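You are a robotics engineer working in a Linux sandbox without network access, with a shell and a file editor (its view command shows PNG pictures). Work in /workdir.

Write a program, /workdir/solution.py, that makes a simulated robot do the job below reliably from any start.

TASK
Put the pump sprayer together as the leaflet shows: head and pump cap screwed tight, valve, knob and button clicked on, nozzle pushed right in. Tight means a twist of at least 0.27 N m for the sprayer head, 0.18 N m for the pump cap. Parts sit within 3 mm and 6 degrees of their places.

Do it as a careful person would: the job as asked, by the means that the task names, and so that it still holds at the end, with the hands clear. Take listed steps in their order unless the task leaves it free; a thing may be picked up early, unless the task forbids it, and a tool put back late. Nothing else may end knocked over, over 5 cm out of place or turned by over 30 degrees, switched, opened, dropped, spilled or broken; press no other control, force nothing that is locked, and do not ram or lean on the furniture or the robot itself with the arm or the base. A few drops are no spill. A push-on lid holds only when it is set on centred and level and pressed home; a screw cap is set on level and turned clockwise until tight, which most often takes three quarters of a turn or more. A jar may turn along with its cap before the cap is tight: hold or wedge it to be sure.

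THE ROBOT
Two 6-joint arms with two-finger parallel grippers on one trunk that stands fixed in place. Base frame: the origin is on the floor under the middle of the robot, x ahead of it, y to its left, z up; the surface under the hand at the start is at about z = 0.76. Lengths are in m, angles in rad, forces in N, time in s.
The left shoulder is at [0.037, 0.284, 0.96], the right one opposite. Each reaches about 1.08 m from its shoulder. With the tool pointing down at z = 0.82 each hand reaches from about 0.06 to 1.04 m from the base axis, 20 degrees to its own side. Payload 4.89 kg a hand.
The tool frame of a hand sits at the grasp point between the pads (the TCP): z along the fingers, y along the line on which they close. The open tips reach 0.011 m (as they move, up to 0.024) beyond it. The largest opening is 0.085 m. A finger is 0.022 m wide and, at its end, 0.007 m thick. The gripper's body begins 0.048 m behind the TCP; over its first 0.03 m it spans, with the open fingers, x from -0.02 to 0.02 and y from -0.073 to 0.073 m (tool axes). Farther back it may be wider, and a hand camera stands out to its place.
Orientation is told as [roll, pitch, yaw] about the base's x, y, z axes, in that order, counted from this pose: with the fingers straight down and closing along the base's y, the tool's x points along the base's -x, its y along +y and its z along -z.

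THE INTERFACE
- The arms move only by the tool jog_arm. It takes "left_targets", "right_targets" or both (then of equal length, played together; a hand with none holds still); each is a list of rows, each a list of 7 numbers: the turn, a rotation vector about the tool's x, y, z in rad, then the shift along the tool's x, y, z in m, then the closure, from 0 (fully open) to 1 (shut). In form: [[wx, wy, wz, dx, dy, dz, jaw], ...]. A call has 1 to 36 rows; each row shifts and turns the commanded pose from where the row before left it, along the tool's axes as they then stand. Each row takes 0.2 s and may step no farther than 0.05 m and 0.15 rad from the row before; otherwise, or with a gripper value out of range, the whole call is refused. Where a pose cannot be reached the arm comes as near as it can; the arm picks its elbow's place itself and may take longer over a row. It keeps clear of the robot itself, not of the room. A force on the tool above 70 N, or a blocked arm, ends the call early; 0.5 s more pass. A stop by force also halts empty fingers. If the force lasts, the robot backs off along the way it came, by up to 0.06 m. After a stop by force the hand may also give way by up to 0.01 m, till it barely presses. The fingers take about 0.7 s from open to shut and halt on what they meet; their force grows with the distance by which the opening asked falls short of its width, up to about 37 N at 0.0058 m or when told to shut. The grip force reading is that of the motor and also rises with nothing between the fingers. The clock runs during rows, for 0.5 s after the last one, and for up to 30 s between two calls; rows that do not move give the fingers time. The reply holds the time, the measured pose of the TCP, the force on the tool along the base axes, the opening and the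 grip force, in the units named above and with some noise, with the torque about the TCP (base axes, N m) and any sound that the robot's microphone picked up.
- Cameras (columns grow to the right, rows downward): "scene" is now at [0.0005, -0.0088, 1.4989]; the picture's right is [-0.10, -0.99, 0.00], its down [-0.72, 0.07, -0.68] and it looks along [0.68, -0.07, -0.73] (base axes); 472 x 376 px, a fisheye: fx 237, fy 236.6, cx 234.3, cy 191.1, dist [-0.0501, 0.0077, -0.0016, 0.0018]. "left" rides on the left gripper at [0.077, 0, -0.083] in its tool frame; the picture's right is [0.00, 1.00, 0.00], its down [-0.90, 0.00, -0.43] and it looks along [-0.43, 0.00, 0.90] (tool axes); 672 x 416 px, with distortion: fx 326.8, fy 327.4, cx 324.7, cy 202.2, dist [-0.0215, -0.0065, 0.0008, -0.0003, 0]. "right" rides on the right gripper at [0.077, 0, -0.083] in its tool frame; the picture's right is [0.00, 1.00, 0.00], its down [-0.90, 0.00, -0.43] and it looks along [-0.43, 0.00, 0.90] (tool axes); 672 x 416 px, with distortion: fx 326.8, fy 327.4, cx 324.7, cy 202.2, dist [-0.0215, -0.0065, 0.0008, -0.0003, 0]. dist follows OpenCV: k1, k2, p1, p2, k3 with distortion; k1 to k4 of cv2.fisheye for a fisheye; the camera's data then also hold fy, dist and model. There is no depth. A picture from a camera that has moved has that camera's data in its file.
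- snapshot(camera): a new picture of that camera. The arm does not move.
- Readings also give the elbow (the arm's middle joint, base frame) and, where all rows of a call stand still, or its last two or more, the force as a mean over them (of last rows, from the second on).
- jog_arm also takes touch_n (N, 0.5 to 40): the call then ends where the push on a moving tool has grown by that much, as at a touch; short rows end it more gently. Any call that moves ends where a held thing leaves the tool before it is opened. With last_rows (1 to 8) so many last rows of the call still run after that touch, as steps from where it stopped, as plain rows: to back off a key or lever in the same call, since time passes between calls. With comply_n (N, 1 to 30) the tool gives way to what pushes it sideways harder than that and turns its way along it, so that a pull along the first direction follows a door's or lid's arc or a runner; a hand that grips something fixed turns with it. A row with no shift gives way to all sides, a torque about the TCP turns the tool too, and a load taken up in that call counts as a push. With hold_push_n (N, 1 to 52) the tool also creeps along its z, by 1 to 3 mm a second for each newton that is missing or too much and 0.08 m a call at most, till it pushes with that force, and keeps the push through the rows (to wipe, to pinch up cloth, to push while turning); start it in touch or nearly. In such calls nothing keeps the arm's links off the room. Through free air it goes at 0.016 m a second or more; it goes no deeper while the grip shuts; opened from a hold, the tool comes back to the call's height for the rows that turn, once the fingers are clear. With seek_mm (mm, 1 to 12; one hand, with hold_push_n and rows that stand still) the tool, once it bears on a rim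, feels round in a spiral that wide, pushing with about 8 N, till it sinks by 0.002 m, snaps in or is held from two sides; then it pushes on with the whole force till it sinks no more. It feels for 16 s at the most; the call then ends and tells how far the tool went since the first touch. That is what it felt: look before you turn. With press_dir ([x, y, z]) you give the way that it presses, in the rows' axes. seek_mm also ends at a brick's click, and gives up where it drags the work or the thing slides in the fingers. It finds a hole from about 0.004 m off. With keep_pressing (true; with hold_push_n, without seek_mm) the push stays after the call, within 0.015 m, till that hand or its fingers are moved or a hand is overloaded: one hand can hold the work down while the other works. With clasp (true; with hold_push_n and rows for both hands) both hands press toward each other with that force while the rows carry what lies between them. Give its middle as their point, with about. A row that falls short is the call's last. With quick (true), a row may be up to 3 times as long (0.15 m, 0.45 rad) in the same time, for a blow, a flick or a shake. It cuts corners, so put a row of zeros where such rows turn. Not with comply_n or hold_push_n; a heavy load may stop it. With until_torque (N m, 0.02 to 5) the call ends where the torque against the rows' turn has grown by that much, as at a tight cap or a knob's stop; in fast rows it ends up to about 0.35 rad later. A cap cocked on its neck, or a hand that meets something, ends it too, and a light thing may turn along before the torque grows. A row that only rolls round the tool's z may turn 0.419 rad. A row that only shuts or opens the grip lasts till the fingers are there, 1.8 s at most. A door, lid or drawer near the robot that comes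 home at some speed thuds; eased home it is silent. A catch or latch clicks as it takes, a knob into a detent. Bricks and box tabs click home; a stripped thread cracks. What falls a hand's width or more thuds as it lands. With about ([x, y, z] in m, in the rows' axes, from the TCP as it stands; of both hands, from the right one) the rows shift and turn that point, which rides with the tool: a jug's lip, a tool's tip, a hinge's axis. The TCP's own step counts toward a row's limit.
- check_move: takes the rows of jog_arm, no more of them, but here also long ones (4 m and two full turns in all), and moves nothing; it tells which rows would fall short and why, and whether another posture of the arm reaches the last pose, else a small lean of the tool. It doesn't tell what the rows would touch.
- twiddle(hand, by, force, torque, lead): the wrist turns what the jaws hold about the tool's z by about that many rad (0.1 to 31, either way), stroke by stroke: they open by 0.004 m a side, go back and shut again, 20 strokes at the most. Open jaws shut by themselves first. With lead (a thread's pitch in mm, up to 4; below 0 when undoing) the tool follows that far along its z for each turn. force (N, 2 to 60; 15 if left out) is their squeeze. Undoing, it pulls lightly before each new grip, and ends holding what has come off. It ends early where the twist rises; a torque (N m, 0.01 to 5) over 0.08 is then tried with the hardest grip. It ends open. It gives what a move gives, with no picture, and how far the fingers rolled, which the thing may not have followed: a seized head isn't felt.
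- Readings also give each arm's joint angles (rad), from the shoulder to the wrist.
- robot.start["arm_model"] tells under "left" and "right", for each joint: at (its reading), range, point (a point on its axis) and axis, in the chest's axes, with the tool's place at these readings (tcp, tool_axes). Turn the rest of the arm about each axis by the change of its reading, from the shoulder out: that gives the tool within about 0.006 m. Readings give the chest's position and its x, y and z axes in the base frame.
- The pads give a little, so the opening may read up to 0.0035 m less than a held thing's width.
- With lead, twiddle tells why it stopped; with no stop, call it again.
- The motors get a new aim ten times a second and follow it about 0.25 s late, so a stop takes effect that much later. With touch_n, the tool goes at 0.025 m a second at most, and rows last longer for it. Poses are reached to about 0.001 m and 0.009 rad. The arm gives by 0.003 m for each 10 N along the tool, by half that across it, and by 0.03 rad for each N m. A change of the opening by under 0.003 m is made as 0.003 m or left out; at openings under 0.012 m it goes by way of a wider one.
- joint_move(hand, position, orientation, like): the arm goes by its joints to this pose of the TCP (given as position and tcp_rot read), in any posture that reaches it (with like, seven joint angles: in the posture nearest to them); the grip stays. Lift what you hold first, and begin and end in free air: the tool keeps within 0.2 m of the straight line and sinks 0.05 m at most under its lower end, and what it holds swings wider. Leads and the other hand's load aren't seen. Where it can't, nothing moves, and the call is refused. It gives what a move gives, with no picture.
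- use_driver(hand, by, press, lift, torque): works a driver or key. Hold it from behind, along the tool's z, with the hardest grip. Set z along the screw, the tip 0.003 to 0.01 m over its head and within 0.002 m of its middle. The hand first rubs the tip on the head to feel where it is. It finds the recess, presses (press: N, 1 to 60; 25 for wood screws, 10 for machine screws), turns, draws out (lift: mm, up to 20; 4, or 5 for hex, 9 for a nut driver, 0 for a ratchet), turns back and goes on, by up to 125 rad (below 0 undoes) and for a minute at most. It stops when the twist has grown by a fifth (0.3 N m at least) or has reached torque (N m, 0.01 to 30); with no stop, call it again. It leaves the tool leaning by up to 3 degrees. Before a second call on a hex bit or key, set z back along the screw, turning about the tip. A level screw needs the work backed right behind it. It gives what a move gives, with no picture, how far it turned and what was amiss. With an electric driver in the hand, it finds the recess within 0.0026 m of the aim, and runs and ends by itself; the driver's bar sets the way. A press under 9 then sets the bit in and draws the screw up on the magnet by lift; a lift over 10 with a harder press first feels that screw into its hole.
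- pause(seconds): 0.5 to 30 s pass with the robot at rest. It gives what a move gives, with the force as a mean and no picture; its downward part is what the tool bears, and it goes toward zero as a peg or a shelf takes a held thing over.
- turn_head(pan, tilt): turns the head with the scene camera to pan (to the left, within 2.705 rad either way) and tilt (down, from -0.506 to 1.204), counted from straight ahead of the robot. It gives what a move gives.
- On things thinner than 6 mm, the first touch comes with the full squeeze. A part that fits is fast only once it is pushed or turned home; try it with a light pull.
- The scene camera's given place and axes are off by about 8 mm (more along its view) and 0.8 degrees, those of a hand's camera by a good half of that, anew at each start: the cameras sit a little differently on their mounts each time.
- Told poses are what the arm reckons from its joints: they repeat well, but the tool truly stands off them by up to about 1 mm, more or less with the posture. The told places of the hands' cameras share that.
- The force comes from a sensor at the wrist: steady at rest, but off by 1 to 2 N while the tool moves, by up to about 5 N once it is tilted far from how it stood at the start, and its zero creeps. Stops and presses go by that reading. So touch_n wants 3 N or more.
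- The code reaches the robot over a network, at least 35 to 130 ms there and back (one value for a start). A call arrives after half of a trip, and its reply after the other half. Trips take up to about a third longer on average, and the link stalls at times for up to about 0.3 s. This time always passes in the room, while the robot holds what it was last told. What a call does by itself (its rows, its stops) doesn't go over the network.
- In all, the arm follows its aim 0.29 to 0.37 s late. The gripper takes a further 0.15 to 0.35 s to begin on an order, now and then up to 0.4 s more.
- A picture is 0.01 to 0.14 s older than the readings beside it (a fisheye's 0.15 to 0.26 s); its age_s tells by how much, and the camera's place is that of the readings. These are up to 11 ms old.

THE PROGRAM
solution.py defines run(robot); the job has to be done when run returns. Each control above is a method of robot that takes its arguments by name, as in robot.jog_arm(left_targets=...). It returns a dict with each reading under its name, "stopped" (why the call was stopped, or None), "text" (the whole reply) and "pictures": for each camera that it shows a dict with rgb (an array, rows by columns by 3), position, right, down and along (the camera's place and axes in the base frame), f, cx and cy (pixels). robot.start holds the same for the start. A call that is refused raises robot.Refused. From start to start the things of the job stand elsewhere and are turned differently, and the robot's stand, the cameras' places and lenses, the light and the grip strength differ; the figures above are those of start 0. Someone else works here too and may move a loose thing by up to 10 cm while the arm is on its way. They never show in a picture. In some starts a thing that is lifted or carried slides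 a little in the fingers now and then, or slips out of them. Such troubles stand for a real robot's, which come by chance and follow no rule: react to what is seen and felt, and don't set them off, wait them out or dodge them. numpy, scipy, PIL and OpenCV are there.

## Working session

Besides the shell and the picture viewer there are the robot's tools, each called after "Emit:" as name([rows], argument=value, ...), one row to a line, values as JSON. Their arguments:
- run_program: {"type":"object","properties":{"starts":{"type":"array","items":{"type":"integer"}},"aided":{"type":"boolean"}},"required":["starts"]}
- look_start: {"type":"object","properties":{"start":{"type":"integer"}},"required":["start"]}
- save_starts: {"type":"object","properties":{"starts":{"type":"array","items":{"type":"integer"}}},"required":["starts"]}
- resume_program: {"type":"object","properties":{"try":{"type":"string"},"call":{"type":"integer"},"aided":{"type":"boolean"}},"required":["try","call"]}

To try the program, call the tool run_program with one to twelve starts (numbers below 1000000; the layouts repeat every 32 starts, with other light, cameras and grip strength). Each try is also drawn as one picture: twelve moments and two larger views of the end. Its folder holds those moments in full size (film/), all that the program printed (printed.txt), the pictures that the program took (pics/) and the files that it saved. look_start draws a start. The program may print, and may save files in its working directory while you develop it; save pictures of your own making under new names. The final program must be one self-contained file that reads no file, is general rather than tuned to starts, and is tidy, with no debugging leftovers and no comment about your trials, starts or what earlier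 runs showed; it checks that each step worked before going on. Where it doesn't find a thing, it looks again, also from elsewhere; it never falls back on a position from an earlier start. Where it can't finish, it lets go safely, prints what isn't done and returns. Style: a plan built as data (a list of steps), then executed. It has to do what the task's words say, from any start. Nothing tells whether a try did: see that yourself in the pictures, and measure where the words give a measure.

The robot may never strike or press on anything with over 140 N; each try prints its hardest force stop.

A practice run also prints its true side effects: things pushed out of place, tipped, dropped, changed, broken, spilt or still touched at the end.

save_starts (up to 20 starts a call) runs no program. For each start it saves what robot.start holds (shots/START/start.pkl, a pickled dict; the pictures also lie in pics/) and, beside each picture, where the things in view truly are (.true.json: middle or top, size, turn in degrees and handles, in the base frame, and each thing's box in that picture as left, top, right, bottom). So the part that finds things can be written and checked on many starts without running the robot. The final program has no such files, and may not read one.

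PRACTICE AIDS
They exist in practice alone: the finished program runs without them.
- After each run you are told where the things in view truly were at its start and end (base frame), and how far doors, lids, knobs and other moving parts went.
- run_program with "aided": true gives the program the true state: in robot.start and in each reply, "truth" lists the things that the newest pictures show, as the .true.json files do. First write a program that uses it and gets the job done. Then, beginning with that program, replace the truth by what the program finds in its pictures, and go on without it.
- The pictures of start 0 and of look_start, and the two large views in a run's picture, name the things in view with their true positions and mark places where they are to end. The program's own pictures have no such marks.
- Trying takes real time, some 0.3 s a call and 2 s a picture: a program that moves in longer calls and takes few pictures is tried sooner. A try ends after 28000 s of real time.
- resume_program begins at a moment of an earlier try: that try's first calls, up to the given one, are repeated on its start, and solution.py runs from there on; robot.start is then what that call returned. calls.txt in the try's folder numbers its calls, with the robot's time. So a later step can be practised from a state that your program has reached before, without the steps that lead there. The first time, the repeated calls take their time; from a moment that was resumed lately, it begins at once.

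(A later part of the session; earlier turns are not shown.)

```bash
cd /workdir; cat src/i_job.py
```

```text
from h_hand import *


# ---------------------------------------------------------------- the steps

ATTEMPTS = 6
HOME = 2 * MM       # a part that stands no higher above its seat is home
GRIP_PUSH = 27      # the push in N that a part bears before it slides between the pads


class Job(Handler):
    """Fastens the parts, and recovers from what goes wrong."""

    def steady(self, hand):
        """Hold the sprayer by the end of its handle, if this hand can get there."""
        robot, opening = self.robot, 0.042
        grip = self.bodies['head'].pose @ place(y=-75, z=8)
        tools = np.array([grip @ frame(level(QUARTER, -lean) @ turn(Z * spin)) @ frame(origin=-Z * tip_of(0.022))
                          for lean in (0, 0.3, 0.6) for spin in (0, math.pi)])
        space = self.space(hand, opening)
        for tool in tools[space.room(tools) > 2 * MM]:
            before = tool @ place(z=-60)
            if space.room(robot.arms[hand].between(before, tool)).min() > 2 * MM and space.route(robot.aims[hand], before):
                robot.order_gap(hand, opening)
                self.travel(hand, before)
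                self.steadying = hand
                if self.move(hand, [tool], touch_n=6):
                    raise Trouble('the fingers met something on the way to the handle')
                robot.open_to(hand, 0)
                note(' steady', hand, robot.gap(hand), robot.force(hand))  #DEV
                return

    def stop_steadying(self):
        hand, self.steadying = self.steadying, None
        if hand:
            self.robot.open_to(hand, 0.042)
            self.back_out(hand)

    def let_go_on_seat(self, part):
        """Release a part that has been set on; it sinks as far as it goes by its weight."""
        body = self.bodies[part.name]
        height = min(self.offset_of(part)[0], part.catch)
        self.release(part)
        seat = self.seat_of(part)
        body.pose = seat @ frame(aligned(inverse(seat) @ body.pose, Z)[:3, :3], Z * max(height, 0))
        self.stop_steadying()

    def push_until_click(self, hand, way, forces):
        """Push harder and harder, and tell whether a click was heard."""
        start = self.robot.tool(hand)[:3, 3]
        for force in forces:
            if self.clicked() or (self.robot.tool(hand)[:3, 3] - start) @ way > 0.01:
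                break
            self.robot.push(hand, way, force)
            note(' push %.0f' % force, (self.robot.tool(hand)[:3, 3] - start) * 1e3, self.robot.force(hand), self.robot.sounds)  #DEV
        return self.clicked()

    def clicked(self):
        return any('snap' in sound or 'click' in sound for sound in self.robot.sounds)

    def press(self, part, force):
        """Press on a part's top with the tips of the shut fingers."""
        robot, pose = self.robot, self.bodies[part.name].pose
        seat, top = self.seat_of(part), part.shape.hull[:, 2].max()
        way, spot, height = -seat[:3, 2], apply(pose, Z * top), self.offset_of(part)[0]
        tools = np.array([frame(seat[:3, :3], spot) @ around @ frame(level(0, lean) @ turn(Z * spin), 2 * MM * Z)
                          @ frame(origin=-Z * tip_of(0))
                          for lean in (0, 0.3, 0.5) for around in ALL_ROUND for spin in (0, math.pi)[:1 + bool(lean)]])
        hand = self.nearer_hand(part.name)
        for hand in hand, OTHER[hand]:
            space = self.space(hand, 0, (part.name,), alone=True)
            room = np.minimum(space.room(tools), space.room(frame(origin=way * (height + 4 * MM)) @ tools))
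            angles = robot.arms[hand].posture(tools)[0]
            costs = 6 * (1 - tools[:, :3, 2] @ way) + 0.05 * np.sum(angles[:, 1:] ** 2, 1) + 2 * MM / np.maximum(room, 1e-6)
            if room[costs.argmin()] > 0.5 * MM:
                break
        else:
            raise Trouble(f'there is no room to press the {part.name}')
        tool = tools[costs.argmin()]
        robot.order_gap(hand, 0)
        self.travel(hand, shifted(tool, -0.03 * way))
        if way[2] > -0.7:
            self.steady(OTHER[hand])
        self.move(hand, [shifted(tool, -3 * MM * way), shifted(tool, (height + 3 * MM) * way)], touch_n=5)
        if way[2] < -0.7 or self.steadying:
            self.push_until_click(hand, way, np.linspace(0, force, 6)[2:])
        self.move(hand, [shifted(tool, -0.03 * way)])
        self.stop_steadying()

    def push_home(self, part, force, clicks=False):
        """Push a part home: in the grip as far as that holds, then with the finger tips."""
        hand = self.bodies[part.name].hand
        if hand:
            way = -self.seat_of(part)[:3, 2]
            if clicks:
                self.push_until_click(hand, way, np.linspace(12, GRIP_PUSH, 4))
            elif self.steadying:
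                self.robot.push(hand, way, force)
            self.let_go_on_seat(part)
        if not self.is_home(part) or clicks and not self.clicked():
            self.press(part, force)
            if not self.is_home(part):
                raise Trouble(f'the {part.name} is not home')

    def is_home(self, part):
        return self.inspect(part) < (1.5 * HOME if self.clicked() else HOME)

    def grip_from_above(self, part, hand):
        """Grip a part on the sprayer's axis, with as much turn left in the wrist as can be. Returns the torque's zero."""
        robot, zone = self.robot, part.zones[0]
        axis, pose = self.seat_of(part), self.bodies[part.name].pose
        centred = aligned(shifted(pose, (axis - pose)[:3, 3] * (1, 1, 0)), Z)
        turns = ALL_ROUND if part.start_yaw is None else spun(np.radians([65, 90, 115, -65, -90, -115]))
        tools = centred @ turns @ frame(DOWN, Z * ((zone.low + 3) * MM + tip_of(zone.width * MM)))
        lefts = [robot.wrist_left(hand, tool) for tool in tools]
        tool = tools[int(np.argmax([left if left < 2 * WRIST_RANGE else -1 for left in lefts]))]
        robot.order_gap(hand, zone.width * MM + 0.018)
        self.park(OTHER[hand])
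        self.travel(hand, shifted(tool, 0.045 * Z))
        if self.move(hand, [tool], touch_n=6):
            raise Trouble(f'the fingers met something on the way to the {part.name}')
        zero = self.mean_twist(hand)
        robot.open_to(hand, 0)
        if abs(robot.gap(hand) - zone.width * MM) > 3.5 * MM:
            robot.open_to(hand, zone.width * MM + 0.018)
            raise Trouble(f'the fingers did not close on the {part.name}')
        self.bodies[part.name].pose = centred
        return zero

    def mean_twist(self, hand):
        twists = [self.robot.twist(hand)]
        self.robot.follow(hand, [self.robot.aims[hand]])
        return np.mean(twists + [self.robot.twist(hand)])

    def turn_part(self, part, hand, angle, pitch, **options):
        """Turn the gripped part clockwise. Returns how far it went, and why it was stopped."""
        robot, body, rows = self.robot, self.bodies[part.name], min(36, math.ceil(angle / 0.09))
        before, sink = robot.tool(hand), pitch / (2 * math.pi)
        steps = np.linspace(0, angle, rows + 1)[1:]
        stopped = robot.follow(hand, [robot.aims[hand] @ frame(turn(Z * a), Z * a * sink * (not options)) for a in steps], **options)
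        turned = difference(before, robot.tool(hand))[2]
        body.pose = body.pose @ frame(turn(-Z * turned), -Z * turned * sink)
        return turned, stopped

    def screw_tight(self, part, pitch, turns, torque, least):
        """Screw a part down in long strokes, then in small steps until the twist reaches the torque."""
        if self.bodies[part.name].hand:
            self.let_go_on_seat(part)
        robot, hand, fresh = self.robot, self.nearer_hand(part.host), self.inspect(part) > 0.7 * part.catch
        run_down, twists = 2 * math.pi * turns - 0.9 if fresh else 0, [0.0]
        tight = lambda: twists[-1] >= torque or len(twists) > 6 and min(twists[-6:]) > 1.2 * least
        for _ in range(10):
            zero = self.grip_from_above(part, hand)
            for _ in range(80):
                left = robot.wrist_left(hand, robot.tool(hand))
                if tight() or left < 0.1:
                    break
                if run_down > 0.1:
                    turned, stopped = self.turn_part(part, hand, min(run_down, left, 2.9), pitch, hold_push_n=5, until_torque=0.17)
                    run_down = 0 if stopped else run_down - turned
                    note(' wind %.0f' % math.degrees(turned), 'z %.1f' % (robot.tool(hand)[2, 3] * 1e3), '%.2f' % (robot.twist(hand) - zero), robot.force(hand), stopped)  #DEV
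                else:
                    self.turn_part(part, hand, 0.1 if twists[-1] < 0.11 else 0.035, pitch)
                    twists.append(self.mean_twist(hand) - zero)
            note(' twists', np.round(twists[1:], 2).tolist(), robot.force(hand), robot.sounds)  #DEV
            robot.open_to(hand, part.zones[0].width * MM + 0.018)
            self.move(hand, [shifted(robot.aims[hand], 0.045 * Z)])
            if tight():
                break
        if self.inspect(part) > HOME or not tight():
            raise Trouble(f'the {part.name} is not screwed tight')

    def recover(self, part):
        """After a trouble: keep the part if it is still well held, else free the hands and find it again."""
        self.whim += 0.25
        for name, body in list(self.bodies.items()):
            if body.hand:
                self.robot.open_to(body.hand, 0)
                if self.robot.gap(body.hand) < 3 * MM:
                    body.hand, body.pose = None, self.pose_of(name)
                    continue
                if name == part.name and self.see_in_hand(name) and self.has_caught(part):
                    return self.let_go_on_seat(part)
                self.draw_back(PARTS[name])
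                self.stop_steadying()
                if (name == part.name and self.whim < 0.6 and self.is_well_held(part)
                        and self.plan_placing(part, self.seatings(part))):
                    return
                self.lay_down(PARTS[name])
                if name == part.name:
                    return
        self.clear_hands()
        self.find(part)

    def has_caught(self, part):
        """Whether a held part is so far on its seat that pulling it would lift the sprayer."""
        height, aside, tilt = self.offset_of(part)
        return part.catch and -5 * MM < height < min(part.entry - MM, part.catch + 6 * MM) and aside < 4 * MM and tilt < 0.15

    def clear_hands(self):
        self.stop_steadying()
        for hand in HANDS:
            if self.is_free(hand):
                self.back_out(hand)

    def put_on(self, part, steadied):
        """Fetch a part, unless it is in a hand, and set it on its seat."""
        if not self.bodies[part.name].hand:
            self.fetch(part)
        seat, short = self.bring(part)
        if steadied:
            self.steady(OTHER[self.bodies[part.name].hand])
        self.robot.sounds.clear()
        self.set_on(part, seat, short)

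    def carry_out(self, step):
        part, self.whim = PARTS[step.part], 0.0
        self.robot.sounds.clear()
        for attempt in range(ATTEMPTS):
            try:
                if attempt or part.name not in self.bodies:
                    self.recover(part)
                if not self.is_on(part):
                    self.put_on(part, step.steadied)
                step.fasten(self, part, **step.settings)
                self.mounted.add(part.name)
                return
            except Trouble as trouble:
                print(f'{step.text}: {trouble}')
                note('TROUBLE', part.name, trouble, '|', self.robot.reading['stopped'], self.robot.sounds)  #DEV
        raise Trouble(f'gave up after {ATTEMPTS} attempts')

    def finish(self):
        """Lay down what is still held, and take both hands away."""
        for name, body in list(self.bodies.items()):
            if body.hand:
                self.draw_back(PARTS[name])
                self.lay_down(PARTS[name])
        self.clear_hands()
        for hand in HANDS:
            self.park(hand)


@dataclass
class Step:
    """One picture of the leaflet: a part is fetched, set on its seat and fastened."""
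    text: str
    part: str
    fasten: object
    settings: dict
    steadied: bool = False  # whether the other hand holds the sprayer meanwhile


PLAN = [
    Step('click the valve on', 'valve', Job.push_home, dict(force=52, clicks=True)),
    Step('screw the head tight', 'head', Job.screw_tight, dict(pitch=4 * MM, turns=1.95, torque=0.40, least=0.27)),
    Step('put the barrel in', 'barrel', Job.push_home, dict(force=15)),
    Step('put the rod in', 'rod', Job.push_home, dict(force=15)),
    Step('screw the pump cap tight', 'cap', Job.screw_tight, dict(pitch=3 * MM, turns=2, torque=0.30, least=0.18)),
    Step('click the knob on', 'knob', Job.push_home, dict(force=52, clicks=True)),
    Step('click the button on', 'button', Job.push_home, dict(force=52, clicks=True)),
    Step('push the nozzle right in', 'nozzle', Job.push_home, dict(force=10), steadied=True),
]


def run(robot):
    job, left = Job(Robot(robot)), list(PLAN)
    try:
        job.take_stock(job.survey())
        for step in PLAN:
            note('=====', step.text, job)  #DEV
            job.carry_out(step)
            left.remove(step)
    except Trouble as trouble:
        print(f'Stopped: {trouble}')
    try:
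        job.finish()
    except Trouble as trouble:
        print(f'The hands are not clear: {trouble}')
    print('Not done: ' + '; '.join(step.text for step in left) if left else 'The sprayer is put together.')
```

```bash
cd /workdir; cat src/g_find.py
```

```text
from f_grasp import *


def note(*words): pass  #DEV


# ---------------------------------------------------------------- keeping track of the parts

# The share of its outline that must show for a part to be found, to be still there, and to be worth a closer look.
SURE, FAIR, FAINT = 0.55, 0.45, 0.3
TOP_VIEWS, SIDE_VIEWS = (0.25, 0.5, 0.75), (0.8, 1.05, 1.3)


class Finder(Bench):
    """Finds the parts: on the bench, in a hand and on the sprayer."""

    def __init__(self, robot):
        super().__init__(robot)
        self.mounted = set()

    def seat_of(self, part):
        return self.bodies[part.host].pose @ part.seat

    def offset_of(self, part, seat=None):
        """How a part stands to its seat: its height above it, how far it is off its axis, and its tilt."""
        pose = inverse(self.seat_of(part) if seat is None else seat) @ self.pose_of(part.name)
        return pose[2, 3], math.hypot(*pose[:2, 3]), math.acos(np.clip(pose[2, 2], -1, 1))

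    def is_on(self, part):
        """Whether the part is on its seat, though perhaps not yet home."""
        if part.name not in self.bodies or self.bodies[part.name].hand:
            return False
        height, aside, tilt = self.offset_of(part)
        return -5 * MM < height < max(part.catch, part.shorts[-1]) + 3 * MM and aside < 4 * MM and tilt < 0.15

    def visible_points(self, name):
        """Points on a part, without those that lie inside something else."""
        points = apply(self.pose_of(name), scattered(self.bodies[name].shape.hull, 60))
        outside = Shape(self.obstacles((name,))).distance(points) > -MM
        return points[outside] if outside.sum() > 3 else points

    def nearer_hand(self, name):
        """The hand on a part's side of the robot or, which counts for more, of the tank."""
        y = self.pose_of(name)[1, 3]
        return 'left' if y + 2 * (y - self.bodies['tank'].pose[1, 3]) > 0 else 'right'

    def look_at(self, hand, points, name, tilts, views=(), more=2):
        """These views and some more of the points, which belong to the named thing."""
        views, distances = list(views), np.array([0.16, 0.2, 0.25]) + 0.4 * np.ptp(points, axis=0).max()
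        for _ in range(more):
            view = self.observe(hand, points, (name,), views, tilts, distances)
            views += [view] if view else []
        return views

    def refit(self, views, name, trials, reaches=(8, 4, 3, 2, 2), hosts=(), **options):
        """Fit a part, with the things it is to meet, from each (pose, doubt, bonus); keep the best and return its match."""
        bodies, results = [self.bodies[n] for n in (name, *hosts)], []
        starts = [aligned(host.pose, Z) for host in bodies[1:]]
        for pose, spread, bonus in trials:
            for body, start in zip(bodies, [pose] + starts):
                body.pose = start
            free = [(bodies[0], spread)] + [(host, doubt((0.004, 0.004, 0.02), MM)) for host in bodies[1:]]
            match = fit(views, free, self.known(name, *hosts), reaches, **options)[0]
            moved = difference(bodies[0].pose, pose)
            match.bonus = bonus - 0.01 * np.clip(moved @ np.linalg.solve(spread, moved) - 12, 0, 15)
            results.append((match, [body.pose for body in bodies]))
        note('  refit', name, len(views), ' '.join('%.2f%+.2f/%d' % (r[0].share, r[0].bonus, r[0].count) for r in results))  #DEV
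        match, poses = max(results, key=lambda result: result[0].score)
        for body, pose in zip(bodies, poses):
            body.pose = pose
        return match

    def loose_doubt(self, name):
        body = self.bodies[name]
        return doubt(0.3, 0.01, -body.pose[:3, :3] @ body.shape.middle)

    def settle(self, views, name):
        """Fit a loose part, taking a stubby one to rest flat on the board or the table if the pictures allow that."""
        body = self.bodies[name]
        match = self.refit(views, name, [(body.pose, self.loose_doubt(name), 0)])
        axis = body.pose[:3, 2]
        flat = max((Z, -Z, unit(axis * (1, 1, 0))), key=lambda direction: direction @ axis)
        pose = aligned(body.pose, flat, body.shape.middle)
        sink = self.level_under(apply(pose, body.shape.middle)) - apply(pose, body.shape.hull)[:, 2].min()
        if body.shape.length < STUBBY and flat @ axis > 0.96 and abs(sink) < 3 * MM:
            resting = doubt((0.004, 0.004, 0.3), (5 * MM, 5 * MM, 0.4 * MM))
            match = self.refit(views, name, [(shifted(pose, sink * Z), resting, 0.05), (body.pose, doubt(0.02, MM), 0)],
                               (4, 3, 2, 2))
        return match

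    def level_under(self, point):
        """The height of the board, the table or the tray below a point."""
        board = self.bodies['board'].pose
        return point[2] - min(Shape(GROUND.at(board) + ROOM.at(board)).cast(point, -Z[None])[0], 1)

    def take_stock(self, views):
        """Find all loose parts in these pictures of the bench or, if some are missing, with more from farther round."""
        if not self.review(views, (0.24, 0.5), LEVELS[:2]):
            self.review(views + self.scan(WIDER_SURVEY), (0.4, 0.6), LEVELS)

    def review(self, views, reach, levels):
        """Check that the loose parts lie where they did, and search for the others. Tells whether all are found."""
        board = self.bodies['board'].pose
        loose = [part for part in PARTS.values() if part.name not in self.mounted]
        for part in loose:
            if part.name not in self.bodies and part.stand is not None:
                self.bodies[part.name] = Body(part.shape, board @ part.stand, part.colour)
                if self.refit(views, part.name, [(board @ part.stand, doubt(0.03, MM), 0)], (3, 2, 2)).share < FAIR:
                    del self.bodies[part.name]
            elif part.name in self.bodies:
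                trial = (self.bodies[part.name].pose, doubt(0.05, 2 * MM), 0)
                match = self.refit(views, part.name, [trial], (4, 3, 2))
                if match.share < FAIR and match.count > 30:
                    del self.bodies[part.name]
        for part in loose:
            if part.name not in self.bodies:
                self.search_for(part, views, board[:2, 3] - (0.2, reach[1]), board[:2, 3] + reach, board[2, 3] + levels)
        return all(part.name in self.bodies for part in loose)

    def search_for(self, part, views, low, high, rests, look_closer=True):
        """Search a box for the part; where the best guess is not sure, look closer at it and search there again."""
        name = part.name
        body, match = search(views, part.shape, part.colour, self.known(name), low, high, rests, self.random)
        note(' search', name, '%.2f/%d' % (match.share, match.count), body and body.pose[:3, 2:].T.ravel())  #DEV
        if match.share > SURE:
            self.bodies[name] = body
        elif match.share > FAINT and look_closer:
            self.bodies[name] = body
            points = self.visible_points(name)
            views = self.look_at(self.nearer_hand(name), points, name, TOP_VIEWS, more=3)
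            if self.refit(views, name, [(body.pose, self.loose_doubt(name), 0)]).share < SURE:
                del self.bodies[name]
                self.search_for(part, views, points.min(0)[:2] - 0.06, points.max(0)[:2] + 0.06, rests, False)

    def find(self, part):
        """Look for a part whose place is in doubt: on the sprayer if it was near that, then on and round the board."""
        tank = self.bodies['tank'].pose[:3, 3]
        if part.name in self.bodies:
            away = self.pose_of(part.name)[:3, 3] - tank
            if away[2] > 0.08 and math.hypot(*away[:2]) < 0.12 and self.find_on_sprayer(part):
                return
        self.bodies.pop(part.name, None)
        self.take_stock(self.scan(SURVEY))
        if part.name not in self.bodies:
            raise Trouble(f'the {part.name} is nowhere to be seen')

    def find_on_sprayer(self, part):
        """Look whether a part is on its seat or has come to lie near it."""
        body, seat = self.bodies[part.name], self.seat_of(part)
        own = seat @ frame(aligned(inverse(seat) @ body.pose, Z)[:3, :3])
        body.pose = own @ frame(origin=Z * part.catch)
        views = [view for hand in HANDS for view in self.look_at(hand, self.visible_points(part.name), part.name, SIDE_VIEWS)]
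        heights = np.unique([0, part.catch, *part.shorts, min(part.entry, 0.05)])
        spread = doubt(0.1, (1.5 * MM, 1.5 * MM, 5 * MM), axes=seat[:3, :3])
        match = self.refit(views, part.name, [(own @ frame(origin=Z * h), spread, 0) for h in heights], slack=0.4 * MM)
        if match.share < SURE:
            del self.bodies[part.name]
            tank = self.bodies['tank'].pose[:3, 3]
            self.search_for(part, views, tank[:2] - 0.11, tank[:2] + 0.11, tank[2] + np.arange(0.1, 0.21, 0.01))
        return part.name in self.bodies

    def look_closely(self, part):
        """Measure where a loose part lies. Returns the pictures."""
        name, hand = part.name, self.nearer_hand(part.name)
        self.park(OTHER[hand])
        views, body = self.look_at(hand, self.visible_points(name), name, TOP_VIEWS), self.bodies[name]
        if body.shape.length < STUBBY:
            self.refit(views, name, [(body.pose, self.loose_doubt(name), 0)])
            trials = [(pose, doubt(0.3, 0.01), 0.02 * pose[2, 2]) for pose in variants(body.shape, body.pose)]
            self.refit(views, name, [(body.pose, doubt(0.3, 0.01), 0.04 + 0.02 * body.pose[2, 2])] + trials, (8, 4, 3, 2))
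        if self.settle(views, name).share < FAIR:
            raise Trouble(f'the {name} is not where it was')
        note(' lies', name, body.pose[:3, 3] * 1e3, 'tilt %.1f' % math.degrees(math.acos(min(1, body.pose[2, 2]))))  #DEV
        return views

    def held_trials(self, name, slides=(0,), pitches=(0,)):
        """First poses for a held part: where it was last seen or gripped, or where it may have slid between the pads."""
        body, pads = self.bodies[name], 0.012 * Z
        down = -self.robot.tool(body.hand)[2, :3] * (1, 0, 1)
        slid = [shifted(frame(turn(Y * pitch), pads) @ shifted(body.gripped, -pads), down * slide * MM)
                for pitch in pitches for slide in slides]
        return ([(pose, doubt((0.015, 0.03, 0.015), (MM, 0.5 * MM, MM), pose[:3, 3] - pads), 0.04)
                 for pose in (body.pose, body.gripped)]
                + [(pose, doubt((0.03, 0.3, 0.03), (6 * MM, 0.6 * MM, 6 * MM), pose[:3, 3] - pads), 0) for pose in slid])

    def see_in_hand(self, name):
        """Look at a held part with that hand's camera, ever more widely, and tell whether it is there."""
        body, results = self.bodies[name], []
        views = [self.robot.picture(body.hand)]
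        for trials, reaches, bonus in (([(body.pose, doubt(0.01, 0.4 * MM), 0)], (3, 2, 2), 0.15),
                                       (self.held_trials(name), (8, 4, 3, 2, 2), 0.07),
                                       (self.held_trials(name, (0, 5, 10, 16), (0, -0.3, 0.3))[2:], (14, 8, 4, 3, 2), 0)):
            match = self.refit(views, name, trials, reaches)
            results.append((match.score + bonus, match, body.pose))
            if match.share > SURE + 0.15:
                break
        _, match, body.pose = max(results, key=lambda result: result[0])
        note(' in hand', name, difference(body.pose, body.gripped) * 1e3, '%.2f' % match.share)  #DEV
        return match.share > FAINT or match.count < 15

    def inspect(self, part):
        """Look at a part that has been put on the sprayer. Returns how high above its seat it stands."""
        body, seat, points = self.bodies[part.name], self.seat_of(part), self.visible_points(part.name)
        views = self.look_at(self.nearer_hand(part.name), points, part.name, SIDE_VIEWS)
        own = seat @ frame(aligned(inverse(seat) @ body.pose, Z)[:3, :3])
        spread = doubt((0.03, 0.03, 0.1), (MM, MM, 4 * MM), axes=seat[:3, :3])
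        trials = [(own @ frame(origin=Z * height), spread, 0) for height in {0, part.catch}]
        match = self.refit(views, part.name, trials, hosts=(part.host,), slack=0.3 * MM, focus=points.mean(0))
        note(' inspect', part.name, np.array(self.offset_of(part)) * (1e3, 1e3, 57.3))  #DEV
        if match.share < FAIR or not self.is_on(part):
            raise Trouble(f'the {part.name} is not on its seat')
        return self.offset_of(part)[0]
```

```bash
cd /workdir; cat src/f_grasp.py; cat src/b_models.py
```

```text
from e_bench import *


# ---------------------------------------------------------------- choosing how to hold a part

UPRIGHT, ON_SIDE = (0, 0, 0), (0, QUARTER, 0)
LEAST_PLAY = 6 * MM  # by which the fingers must open to let go


@dataclass(frozen=True)
class Zone:
    """A stretch along a part's z that the pads may close on, in mm. A flat one is gripped across one way only."""
    low: float
    high: float
    width: float
    y: float = 0
    across: float = None
    cost: float = 0


@dataclass(frozen=True, eq=False)
class Part:
    """A part of the sprayer. Heights are in m and count from its seat, along the seat's z."""
    name: str
    shape: Shape
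    colour: str
    zones: tuple
    host: str                   # the thing that takes it
    seat: np.ndarray            # its place in the host's frame
    entry: float                # the height at which it first meets the sprayer
    catch: float = 0            # the height at which it stays when it is only set on
    shorts: tuple = (0,)        # heights at which it may be let go of, the best first
    rests: tuple = (ON_SIDE,)   # the turns with which it can be laid on the board
    stand: np.ndarray = None    # the holder on the board in which it comes
    over: str = None            # a thing that it is threaded over
    start_yaw: float = None     # for a part that is not round: how it is best turned when it is set on


@dataclass
class Goal:
    """The poses to which a part may be brought: it comes from `way`, for `entry` at least, and stops `shorts` before."""
    poses: np.ndarray
    way: np.ndarray
    entry: float
    shorts: tuple


@dataclass
class Grasp:
    """A way to pick a part up: the tool's pose on it, the openings, the way points in and out, and what for."""
    hand: str
    tool: np.ndarray
    width: float
    opening: float
    before: np.ndarray
    after: list
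    goal: Goal
    cost: float


@functools.cache
def pad_points(gap_mm):
    """Points on the edges of the fingers' last joints."""
    fingers = gripper(gap_mm)[0]
    return fingers.surface(*fingers.creases(6 * MM)[:2])


def finger_room(shape, tools, gap, most=6 * MM):
    points = pad_points(round(gap / MM))
    return np.concatenate([shape.distance((points @ some[:, :3, :3].transpose(0, 2, 1) + some[:, None, :3, 3]).reshape(-1, 3),
                                          most).reshape(len(some), -1).min(1)
                           for some in np.array_split(tools, 1 + len(tools) // 200)]) if len(tools) else np.zeros(0)


@functools.cache
def holds(zone):
    """Tool poses on a zone, closing along the part's y, and how poor the pads' purchase is in each."""
    poses, costs = [], []
    line = np.linspace(-0.5, 0.5, 40) * (zone.high - zone.low)
    for slant, side, depth in itertools.product(np.radians(np.arange(0, 136, 15)), (-9, -6, -3, 0, 3, 6, 9),
                                                (0, 2, 4, 6, 8.5, 11, 15, 20)):
        aside, deep = side + line * math.sin(slant), depth + line * math.cos(slant)
        covered = np.mean(np.clip(np.minimum(11 - np.abs(aside), deep) / 2.5, 0, 1)) * (zone.high - zone.low)
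        if covered > min(7, 0.45 * (zone.high - zone.low)) and (slant or not side):
            axes = turn(Y * slant) @ DOWN
            spot = np.array([side * MM, 0, tip_of(zone.width * MM) - depth * MM])
            poses.append(frame(axes, Z * (zone.low + zone.high) / 2 * MM - axes @ spot))
            costs.append(zone.cost + 8 / min(covered, 16) + 0.02 * abs(side) + 0.002 * (depth - 10) ** 2)
    return np.array(poses), np.array(costs)


def grips(part, pose):
    """The ways to hold the part as it lies, zone by zone: (tool poses in the part's frame, their costs, width)."""
    flat = math.atan2(pose[2, 1], pose[2, 0])
    for zone in part.zones:
        poses, costs = holds(zone)
        angles = flat + np.radians(np.arange(0, 360, 15)) if zone.across is None else zone.across + np.array([0, math.pi])
        own = (place(y=zone.y) @ spun(angles)[:, None] @ poses).reshape(-1, 4, 4)
        tools = pose @ own
        slant, lean = np.arccos(-own[:, 2, 2]), np.arccos(np.clip(-tools[:, 2, 2], -1, 1))
        costs = np.tile(costs, len(angles)) + 0.25 * slant ** 2 + 0.8 * lean ** 2 + 4 * tools[:, 2, 1] ** 2
        keep = (lean < 1.25) & (np.abs(tools[:, 2, 1]) < 0.55)
        yield own[keep], costs[keep], zone.width * MM


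def scoops(part, pose):
    """As grips(), but closing on a small part from any side: good enough to lay it elsewhere."""
    points, middle = apply(pose, part.shape.hull), apply(pose, part.shape.middle)
    for yaw, roll in itertools.product(np.radians(np.arange(0, 180, 15)), (0, -0.25, 0.25)):
        axes = turn(Z * yaw) @ turn(X * roll)
        across = (points - middle) @ axes[:, 1]
        width, choices = round(np.ptp(across), 3), list(itertools.product(np.arange(-0.9, 1, 0.3), (-5, 0, 5), (3, 5, 8)))
        tools = [frame(axes @ turn(Y * lean) @ DOWN, middle) @ place(side, (across.min() + across.max()) / 2 / MM, depth)
                 for lean, side, depth in choices]
        costs = [lean ** 2 + 4 * roll ** 2 + 0.03 * abs(side) + 1 / depth + 60 * width for lean, side, depth in choices]
        yield inverse(pose) @ np.array(tools) @ frame(origin=-Z * tip_of(width)), np.array(costs), width


class Planner:
    """Finds grasps that are free where the part lies and where it is to go."""

    def __init__(self, bench, part, pose, ways=grips):
        self.bench, self.part, self.pose, self.ways = bench, part, pose, ways
        self.things = Shape(bench.obstacles((part.name,)))
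        self.spaces = functools.cache(lambda hand, gap: bench.space(hand, gap, (part.name,), np.zeros((0, 3)), True))

    def room(self, hand, gap, tools):
        return self.spaces(hand, round(gap, 4)).room(np.array(tools))

    def candidates(self):
        """(cost, tool pose in the part's frame, width, opening) of the grips with room for the fingers."""
        pose, found = self.pose, []
        for own, costs, width in self.ways(self.part, pose):
            room = finger_room(self.things, pose @ own, width)
            keep = room > 0.8 * MM
            keep[keep] = finger_room(self.part.shape, own[keep], width + 2 * MM) > 0.2 * MM
            own, costs, room = own[keep], costs[keep], room[keep]
            for play, price in ((0.018, 0), (0.012, 0.15), (0.007, 0.6)):
                left = np.minimum(room, finger_room(self.things, pose @ own, width + play))
                found += [(cost + price + 0.9 * MM / free, grip, width, width + play)
                          for cost, grip, free in zip(costs, own, left) if free > 0.8 * MM]
        return sorted(found, key=lambda entry: entry[0])

    def placing(self, hand, held, width, goal, need=0.4 * MM):
        """The best of the goal's poses for a part so held, how short of it the hand must stop, the cost; or None."""
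        angles, spare, _ = self.bench.robot.arms[hand].posture(goal.poses @ held)
        usable = (spare > 0.15) & ((goal.poses @ held)[:, 2, 2] < 0.3)
        poses, angles = goal.poses[usable], angles[usable]
        strain = 0.6 * angles[:, 2] ** 2 + 0.1 * angles[:, 3] ** 2 + 0.3 * angles[:, 1] + 0.2 / spare[usable]
        for short in goal.shorts:
            tools = frame(origin=goal.way * short) @ poses @ held
            room = np.minimum(*(finger_room(self.things, tools, width + play) for play in (0, LEAST_PLAY)))
            costs = strain + 2 * MM / np.maximum(room - need + 0.4 * MM, 1e-6)
            for i in [i for i in np.argsort(costs) if room[i] > need][:5]:
                above = [shifted(tools[i], goal.way * (goal.entry - short + 0.03) * k) for k in (0.15, 0.5, 1)]
                if self.room(hand, width + LEAST_PLAY, [tools[i], tools[i] @ place(z=-30)] + above).min() > need:
                    return poses[i], short, 0.4 * max(costs[i], 0) + 20 * (short - goal.shorts[0])
        return None

    def way_in(self, hand, tool, opening):
        """A pose from which the open fingers come straight onto the part, or None."""
        arm, body = self.bench.robot.arms[hand], Shape(self.part.shape.at(self.pose))
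        for way in (-tool[:3, 2], Z, unit(Z - tool[:3, 2])):
            tools = arm.between(tool, shifted(tool, 0.05 * way), 0.006)
            if self.room(hand, opening, tools).min() > 0.8 * MM and finger_room(body, tools, opening).min() > 1.5 * MM:
                return tools[-1]
        return None

    def way_out(self, hand, tool, width):
        """Way points that take the part clear of all round it, or None."""
        arm, pose = self.bench.robot.arms[hand], self.pose
        load = apply(inverse(tool) @ pose, self.part.shape.skin(6 * MM))
        first, raised = (self.things.distance(apply(tool, load) + Z * up, 0.01) for up in (0, 2 * MM))
        outside = np.minimum(first, raised) > -0.5 * MM
        load, need = load[outside], np.minimum(first[outside], 1.5 * MM) - 0.7 * MM
        along = unit(pose[:3, 2] * (1, 1, 0) + 1e-6 * X)
        draws = [turn(Z * k * QUARTER) @ along * length for length in (0.03, 0.06, 0.09, 0.12, 0.16) for k in range(4)]
        for shifts in [[0.045 * Z]] + [[0.005 * Z, draw + 0.005 * Z, draw + 0.045 * Z] for draw in draws]:
            stops = [shifted(tool, shift) for shift in shifts]
            tools = np.vstack([arm.between(a, b, 0.005) for a, b in zip([tool] + stops, stops)])
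            high = np.array([shifted(stops[-1], Z * height) for height in np.arange(0, 0.1, 0.008)])
            if (all(np.all(self.things.distance(apply(t, load), 0.003) > need) for t in (*high, *tools))
                    and self.room(hand, width, tools[::2]).min() > 0.5 * MM):
                return stops
        return None

    def options(self, whim):
        """(cost, hand, tool pose in the part's frame, width, opening) of the grips that an arm can reach."""
        pose = self.pose
        candidates = [(cost, grip @ flip, *gaps) for cost, grip, *gaps in self.candidates() for flip in spun((0, math.pi))]
        for hand in HANDS if candidates else ():
            angles, spare, _ = self.bench.robot.arms[hand].posture(pose @ np.array([c[1] for c in candidates]))
            bias = -0.6 * SIDE[hand] * pose[1, 3] + whim * self.bench.random.random()
            liked = unit(self.bench.random.normal(size=3))
            for (cost, grip, *gaps), angle, left in zip(candidates, angles, spare):
                if left > 0.12:
                    yield cost + bias + 0.03 * angle[3] ** 2 + 0.05 / left + whim * liked @ grip[:3, 2], hand, grip, *gaps

    def choose(self, goal, whim=0.0, limit=math.inf):
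        """The cheapest grasp with which the part can be brought to the goal, or None; a whim varies the choice."""
        pose, placings = self.pose, {}
        queue = sorted((cost, k, False, rest) for k, (cost, *rest) in enumerate(self.options(whim)))[:4000]
        while queue and queue[0][0] < limit:
            cost, k, priced, (hand, grip, width, opening) = heapq.heappop(queue)
            tool, telling = pose @ grip, grip[2] if self.part.start_yaw is None else grip[:3].ravel()
            key = (hand, width, *np.round([*telling, math.hypot(*grip[:2, 3])], 4))
            if (priced or key not in placings) and any(self.room(hand, gap, [tool])[0] < 0.8 * MM for gap in (opening, width)):
                continue
            if key not in placings:
                placings[key] = self.placing(hand, grip, width, goal)
            if priced:
                before = self.way_in(hand, tool, opening)
                after = self.way_out(hand, tool, width) if before is not None else None
                if after:
                    self.cost, self.short = cost, placings[key][1]  #DEV
                    return Grasp(hand, tool, width, opening, before, after, goal, cost)
            elif placings[key]:
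                heapq.heappush(queue, (cost + placings[key][2], k, True, (hand, grip, width, opening)))
        return None


PARTS = {part.name: part for part in (
    Part('head', HEAD, 'blue', (Zone(16, 39, 53.6), Zone(0, 15.8, 58.6, cost=0.1), Zone(-20, 10, 18.4, -71.1, 0, 0.5),
                                Zone(20.5, 36.6, 20.6, -48, QUARTER, 0.8)),
         'tank', place(z=129.6), 15.8 * MM, 7.5 * MM, (7.5 * MM,), ((-0.43, 0, 0), ON_SIDE, (0, -QUARTER, 0)),
         start_yaw=math.radians(-8)),
    Part('nozzle', NOZZLE, 'yellow', (Zone(0, 29.7, 16), Zone(8, 22, 16), Zone(17, 29.7, 16)),
         'head', SPOUT @ place(z=55.7), 26 * MM, 0, (0, 10 * MM), stand=NOZZLE_PLACE),
    Part('knob', KNOB, 'red', (Zone(15, 25, 42),), 'rod', place(z=124), 11 * MM, 1.5 * MM, rests=(UPRIGHT, ON_SIDE)),
    Part('button', BUTTON, 'yellow', (Zone(0, 12.6, 19),),
         'head', PIN @ place(z=38), 7 * MM, 3.3 * MM, (0, 3 * MM), (UPRIGHT, ON_SIDE)),
    Part('valve', VALVE, 'red', (Zone(0, 11, 15.8),), 'tank', BOSS @ place(z=118.2), 7.6 * MM, 5.6 * MM, (0, 3 * MM, 5 * MM)),
    Part('cap', CAP, 'black', (Zone(0, 23.8, 42.6),),
         'head', place(z=43.2), 57 * MM, 6.2 * MM, (6.2 * MM,), (UPRIGHT, ON_SIDE), over='rod'),
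    Part('barrel', BARREL, 'grey', (Zone(-9.5, 0, 32), Zone(-34, -11, 24.2), Zone(-55, -33, 24.2, cost=0.4)),
         'head', place(z=61), 168 * MM, 0, tuple(np.array([0, 6, 12, 20, 28, 38, 48]) * MM)),
    Part('rod', ROD, None, (Zone(112, 135, 7.8),), 'barrel', place(z=-96), 96 * MM, stand=ROD_PLACE))}
from a_geom import *


# ---------------------------------------------------------------- the things, measured in mm

def sides(make):
    """What `make` gives for both signs."""
    return make(-1) + make(1)


# The work board: origin in the middle of its top, x away from the robot, y along it.
BOARD_HEIGHT = 0.768
TANK_PLACE, POST_PLACE = place(45.3), place(56, -210.4)
ROD_PLACE, NOZZLE_PLACE = place(60.2, 310), place(-51.3, 276, 18.1, (-QUARTER, 0, 0))
GANTRY, VALVE_BLOCK = place(60.1, 200), place(-49.8, 149.9)
BOARD = Shape(
    box((-125, 125), (-380, 380), (0, 0), marked=True)
    + lathe((0, 24.3), (50, 24.3), at=POST_PLACE)
    + sides(lambda s: box((s * 52.8, s * 60.8), (-42, 42), (0, 12.3), TANK_PLACE)
            + box((-42, 42), (s * 52.8, s * 60.8), (0, 12.3), TANK_PLACE)
            + box((-19.8, 19.8), (s * 32.1, s * 39.9), (0, 95.5), GANTRY))
    + box((-19.8, 19.8), (-39.9, 39.9), (95.5, 105.4), GANTRY) + hole(105.4, 12.8, GANTRY)
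    + lathe((0, 13.7), (10.3, 13.7), at=GANTRY)
    + box((-13.5, 13.5), (-13.5, 13.5), (0, 12.1), VALVE_BLOCK) + hole(12.1, 4.5, VALVE_BLOCK)
    + box((-19.3, 19.3), (-19.3, 19.3), (0, 22.3), ROD_PLACE) + hole(22.3, 10.3, ROD_PLACE)
    + [solid for y in (279.8, 302.8)
       for solid in box((-18, 18), (-3, 3), (0, 10), place(-49.8, y))
       + sides(lambda s: box((s * 9.7, s * 18), (-3, 3), (10, 17.5), place(-49.8, y)))])

# What carries the parts, and what the arms keep away from, in the board's frame.
GROUND = Shape(box((-125, 125), (-380, 380), (-20, 0)) + box((-150, 560), (-600, 600), (-100, -8)))
LEVELS = np.array([0, -8, -3, 14]) * MM  # of the board, the table, the tray and its cloth
ROOM = Shape(box((145, 515), (-130, 155), (-8, -3))          # tray
             + box((143, 155), (-130, 155), (-8, 17)) + box((143, 515), (142, 155), (-8, 17))
             + box((130, 515), (-130, -112), (-8, 17))
             + box((226, 354), (-19, 116), (-8, 14))         # cloth
             + box((380, 520), (10, 140), (0, 260))          # spray bottle
             + box((430, 600), (220, 440), (0, 320))         # vase
             + box((490, 700), (-900, 700), (-100, 1500))    # curtain
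             + box((-70, 700), (600, 1000), (-700, 1500)))   # wardrobe

# The leaflet's easel: origin in the middle of its front foot.
LEAFLET = Shape(box((0, 3), (-210, 210), (0, 292), place(rotation=(0, 0.436, 0))))
EASEL = Shape(box((0, 60), (-215, 215), (0, 297), place(-2, rotation=(0, 0.436, 0))))

BOSS = place(-40)
TANK = Shape(box((-51.3, 51.3), (-51.3, 51.3), (0, 5.2))
             + lathe((5.2, 50.2), (95.5, 50.2), (98.6, 49.6), (114, 24.7), (145.4, 24.7)) + hole(145.4, 21.2)
             + lathe((100, 7.9), (117.4, 7.9), at=BOSS) + hole(117.4, 4.2, BOSS))

# A part's z is the axis on which it is put on, and points out of its seat.
SPOUT, PIN = place(z=28.7, rotation=(-QUARTER, 0, 0)), place(y=-55.1)
VALVE = Shape(lathe((-8.2, 3.2), (-7.2, 4), (0, 4), (0, 7.9), (10.8, 7.9), (12.8, 6.1)))
HEAD = Shape(lathe((0, 29.3), (15.8, 29.3), (15.8, 26.8), (39.2, 26.8), (39.2, 16.9), (50.5, 16.9)) + hole(50.5, 12.3)
             + lathe((20, 8.7), (55.7, 8.7), at=SPOUT) + hole(55.7, 5, SPOUT)
             + eased_box((-10.4, 10.4), (-78.8, -20), (20.3, 37), 1.2)
             + eased_box((-9.3, 9.3), (-79.8, -62.4), (-41.4, 30), 1.2)
             + lathe((36.6, 2.8), (45, 2.8), at=PIN))
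BARREL = Shape(lathe((-178.2, 5.8), (-169.7, 5.8), (-169.7, 3.1), (-108.5, 3.1), (-108.5, 3.8), (-99, 12.1),
                     (-9.5, 12.1), (-9.5, 16), (0, 16)) + hole(0, 12.2))
ROD = Shape(lathe((0, 9.5), (8, 9.5), (8, 3.9), (135, 3.9)))
CAP = Shape(lathe((0, 21.3), (23.8, 21.3)) + hole(23.8, 4.5) + hole(0, 17.3))
KNOB = Shape(lathe((0, 8.5), (10.5, 8.5), (10.5, 13.3), (15.1, 21), (25, 21), (30, 15.2)) + hole(0, 4.3))
BUTTON = Shape(lathe((0, 9.5), (12.6, 9.5), (15, 6.4)) + hole(0, 3.2))
NOZZLE = Shape(lathe((-25.9, 3.8), (-24.9, 4.8), (0, 4.8), (0, 8), (29.7, 8), (39, 2.9)))


# ---------------------------------------------------------------- the gripper, in the tool's frame

FULL_GAP = 0.085
CAMERA = frame(np.array([[0, -0.9027, -0.4303], [1, 0, 0], [0, -0.4303, 0.9027]]), (0.077, 0, -0.083))
PAD_LENGTH, PAD_WIDTH = 37.5 * MM, 22 * MM


def tip_of(gap):
    """How far the finger tips reach beyond the tool's origin: they swing on links."""
    return math.sqrt((57.5 * MM) ** 2 - (gap / 2 - 5.7 * MM) ** 2) - 33.5 * MM


def link(start, end, width, thickness):
    """A flat link between two (y, z) points."""
    angle = math.atan2(end[0] - start[0], end[1] - start[1])
    return box((-width / 2, width / 2), (-thickness / 2, thickness / 2), (-5, math.dist(start, end) + 5),
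               place(0, *start, (-angle, 0, 0)))


@functools.cache
def gripper(gap_mm):
    """The shapes of the fingers and of the rest of the hand, at this opening."""
    half, tip = gap_mm / 2, tip_of(gap_mm * MM) / MM
    fingers = sides(lambda s: box((-11, 11), (s * half, s * (half + 7.5)), (tip - 37.5, tip))
                    + box((-11, 11), (s * (half + 7.5), s * (half + 13.5)), (tip - 37.5, tip - 5.5)))
    elbow = (56 + half * 0.15, -66 - half * 0.48)
    rest = sides(lambda s: box((-15, 15), (s * half, s * (half + 30)), (tip - 54, tip - 41))
                 + link((s * 13.2, -77.5), (s * (half + 7.5), tip - 44.5), 39, 12)
                 + link((s * elbow[0], elbow[1]), (s * (half + 24), tip - 49), 30, 14)
                 + link((s * 30, -84), (s * elbow[0], elbow[1]), 20, 14))
    rest += (box((-19, 19), (-24, 24), (-102, -49)) + box((-19, 19), (-40, 40), (-102, -66))
             + lathe((-205, 38), (-101, 38)) + box((-57, -35), (-16, 16), (-122, -82))
             + box((-21, 21), (-19, 19), (-26, -2), CAMERA) + box((35, 72), (-10, 10), (-126, -103)))
    return Shape(fingers), Shape(rest)


@functools.cache
def hand_points(gap_mm):
    """Points on the hand, and the berth that each needs."""
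    fingers, rest = gripper(gap_mm)
    near, far = fingers.skin(5.6 * MM), rest.skin(14 * MM)
    near, far = near[fingers.distance(near) > -1e-4], far[rest.distance(far) > -1e-3]
    far = far[np.unique(np.round(far / (9 * MM)), axis=0, return_index=True)[1]]
    return np.vstack([near, far]), np.r_[np.zeros(len(near)), np.where(far[:, 2] > -0.06, 3 * MM, 6 * MM)]
```

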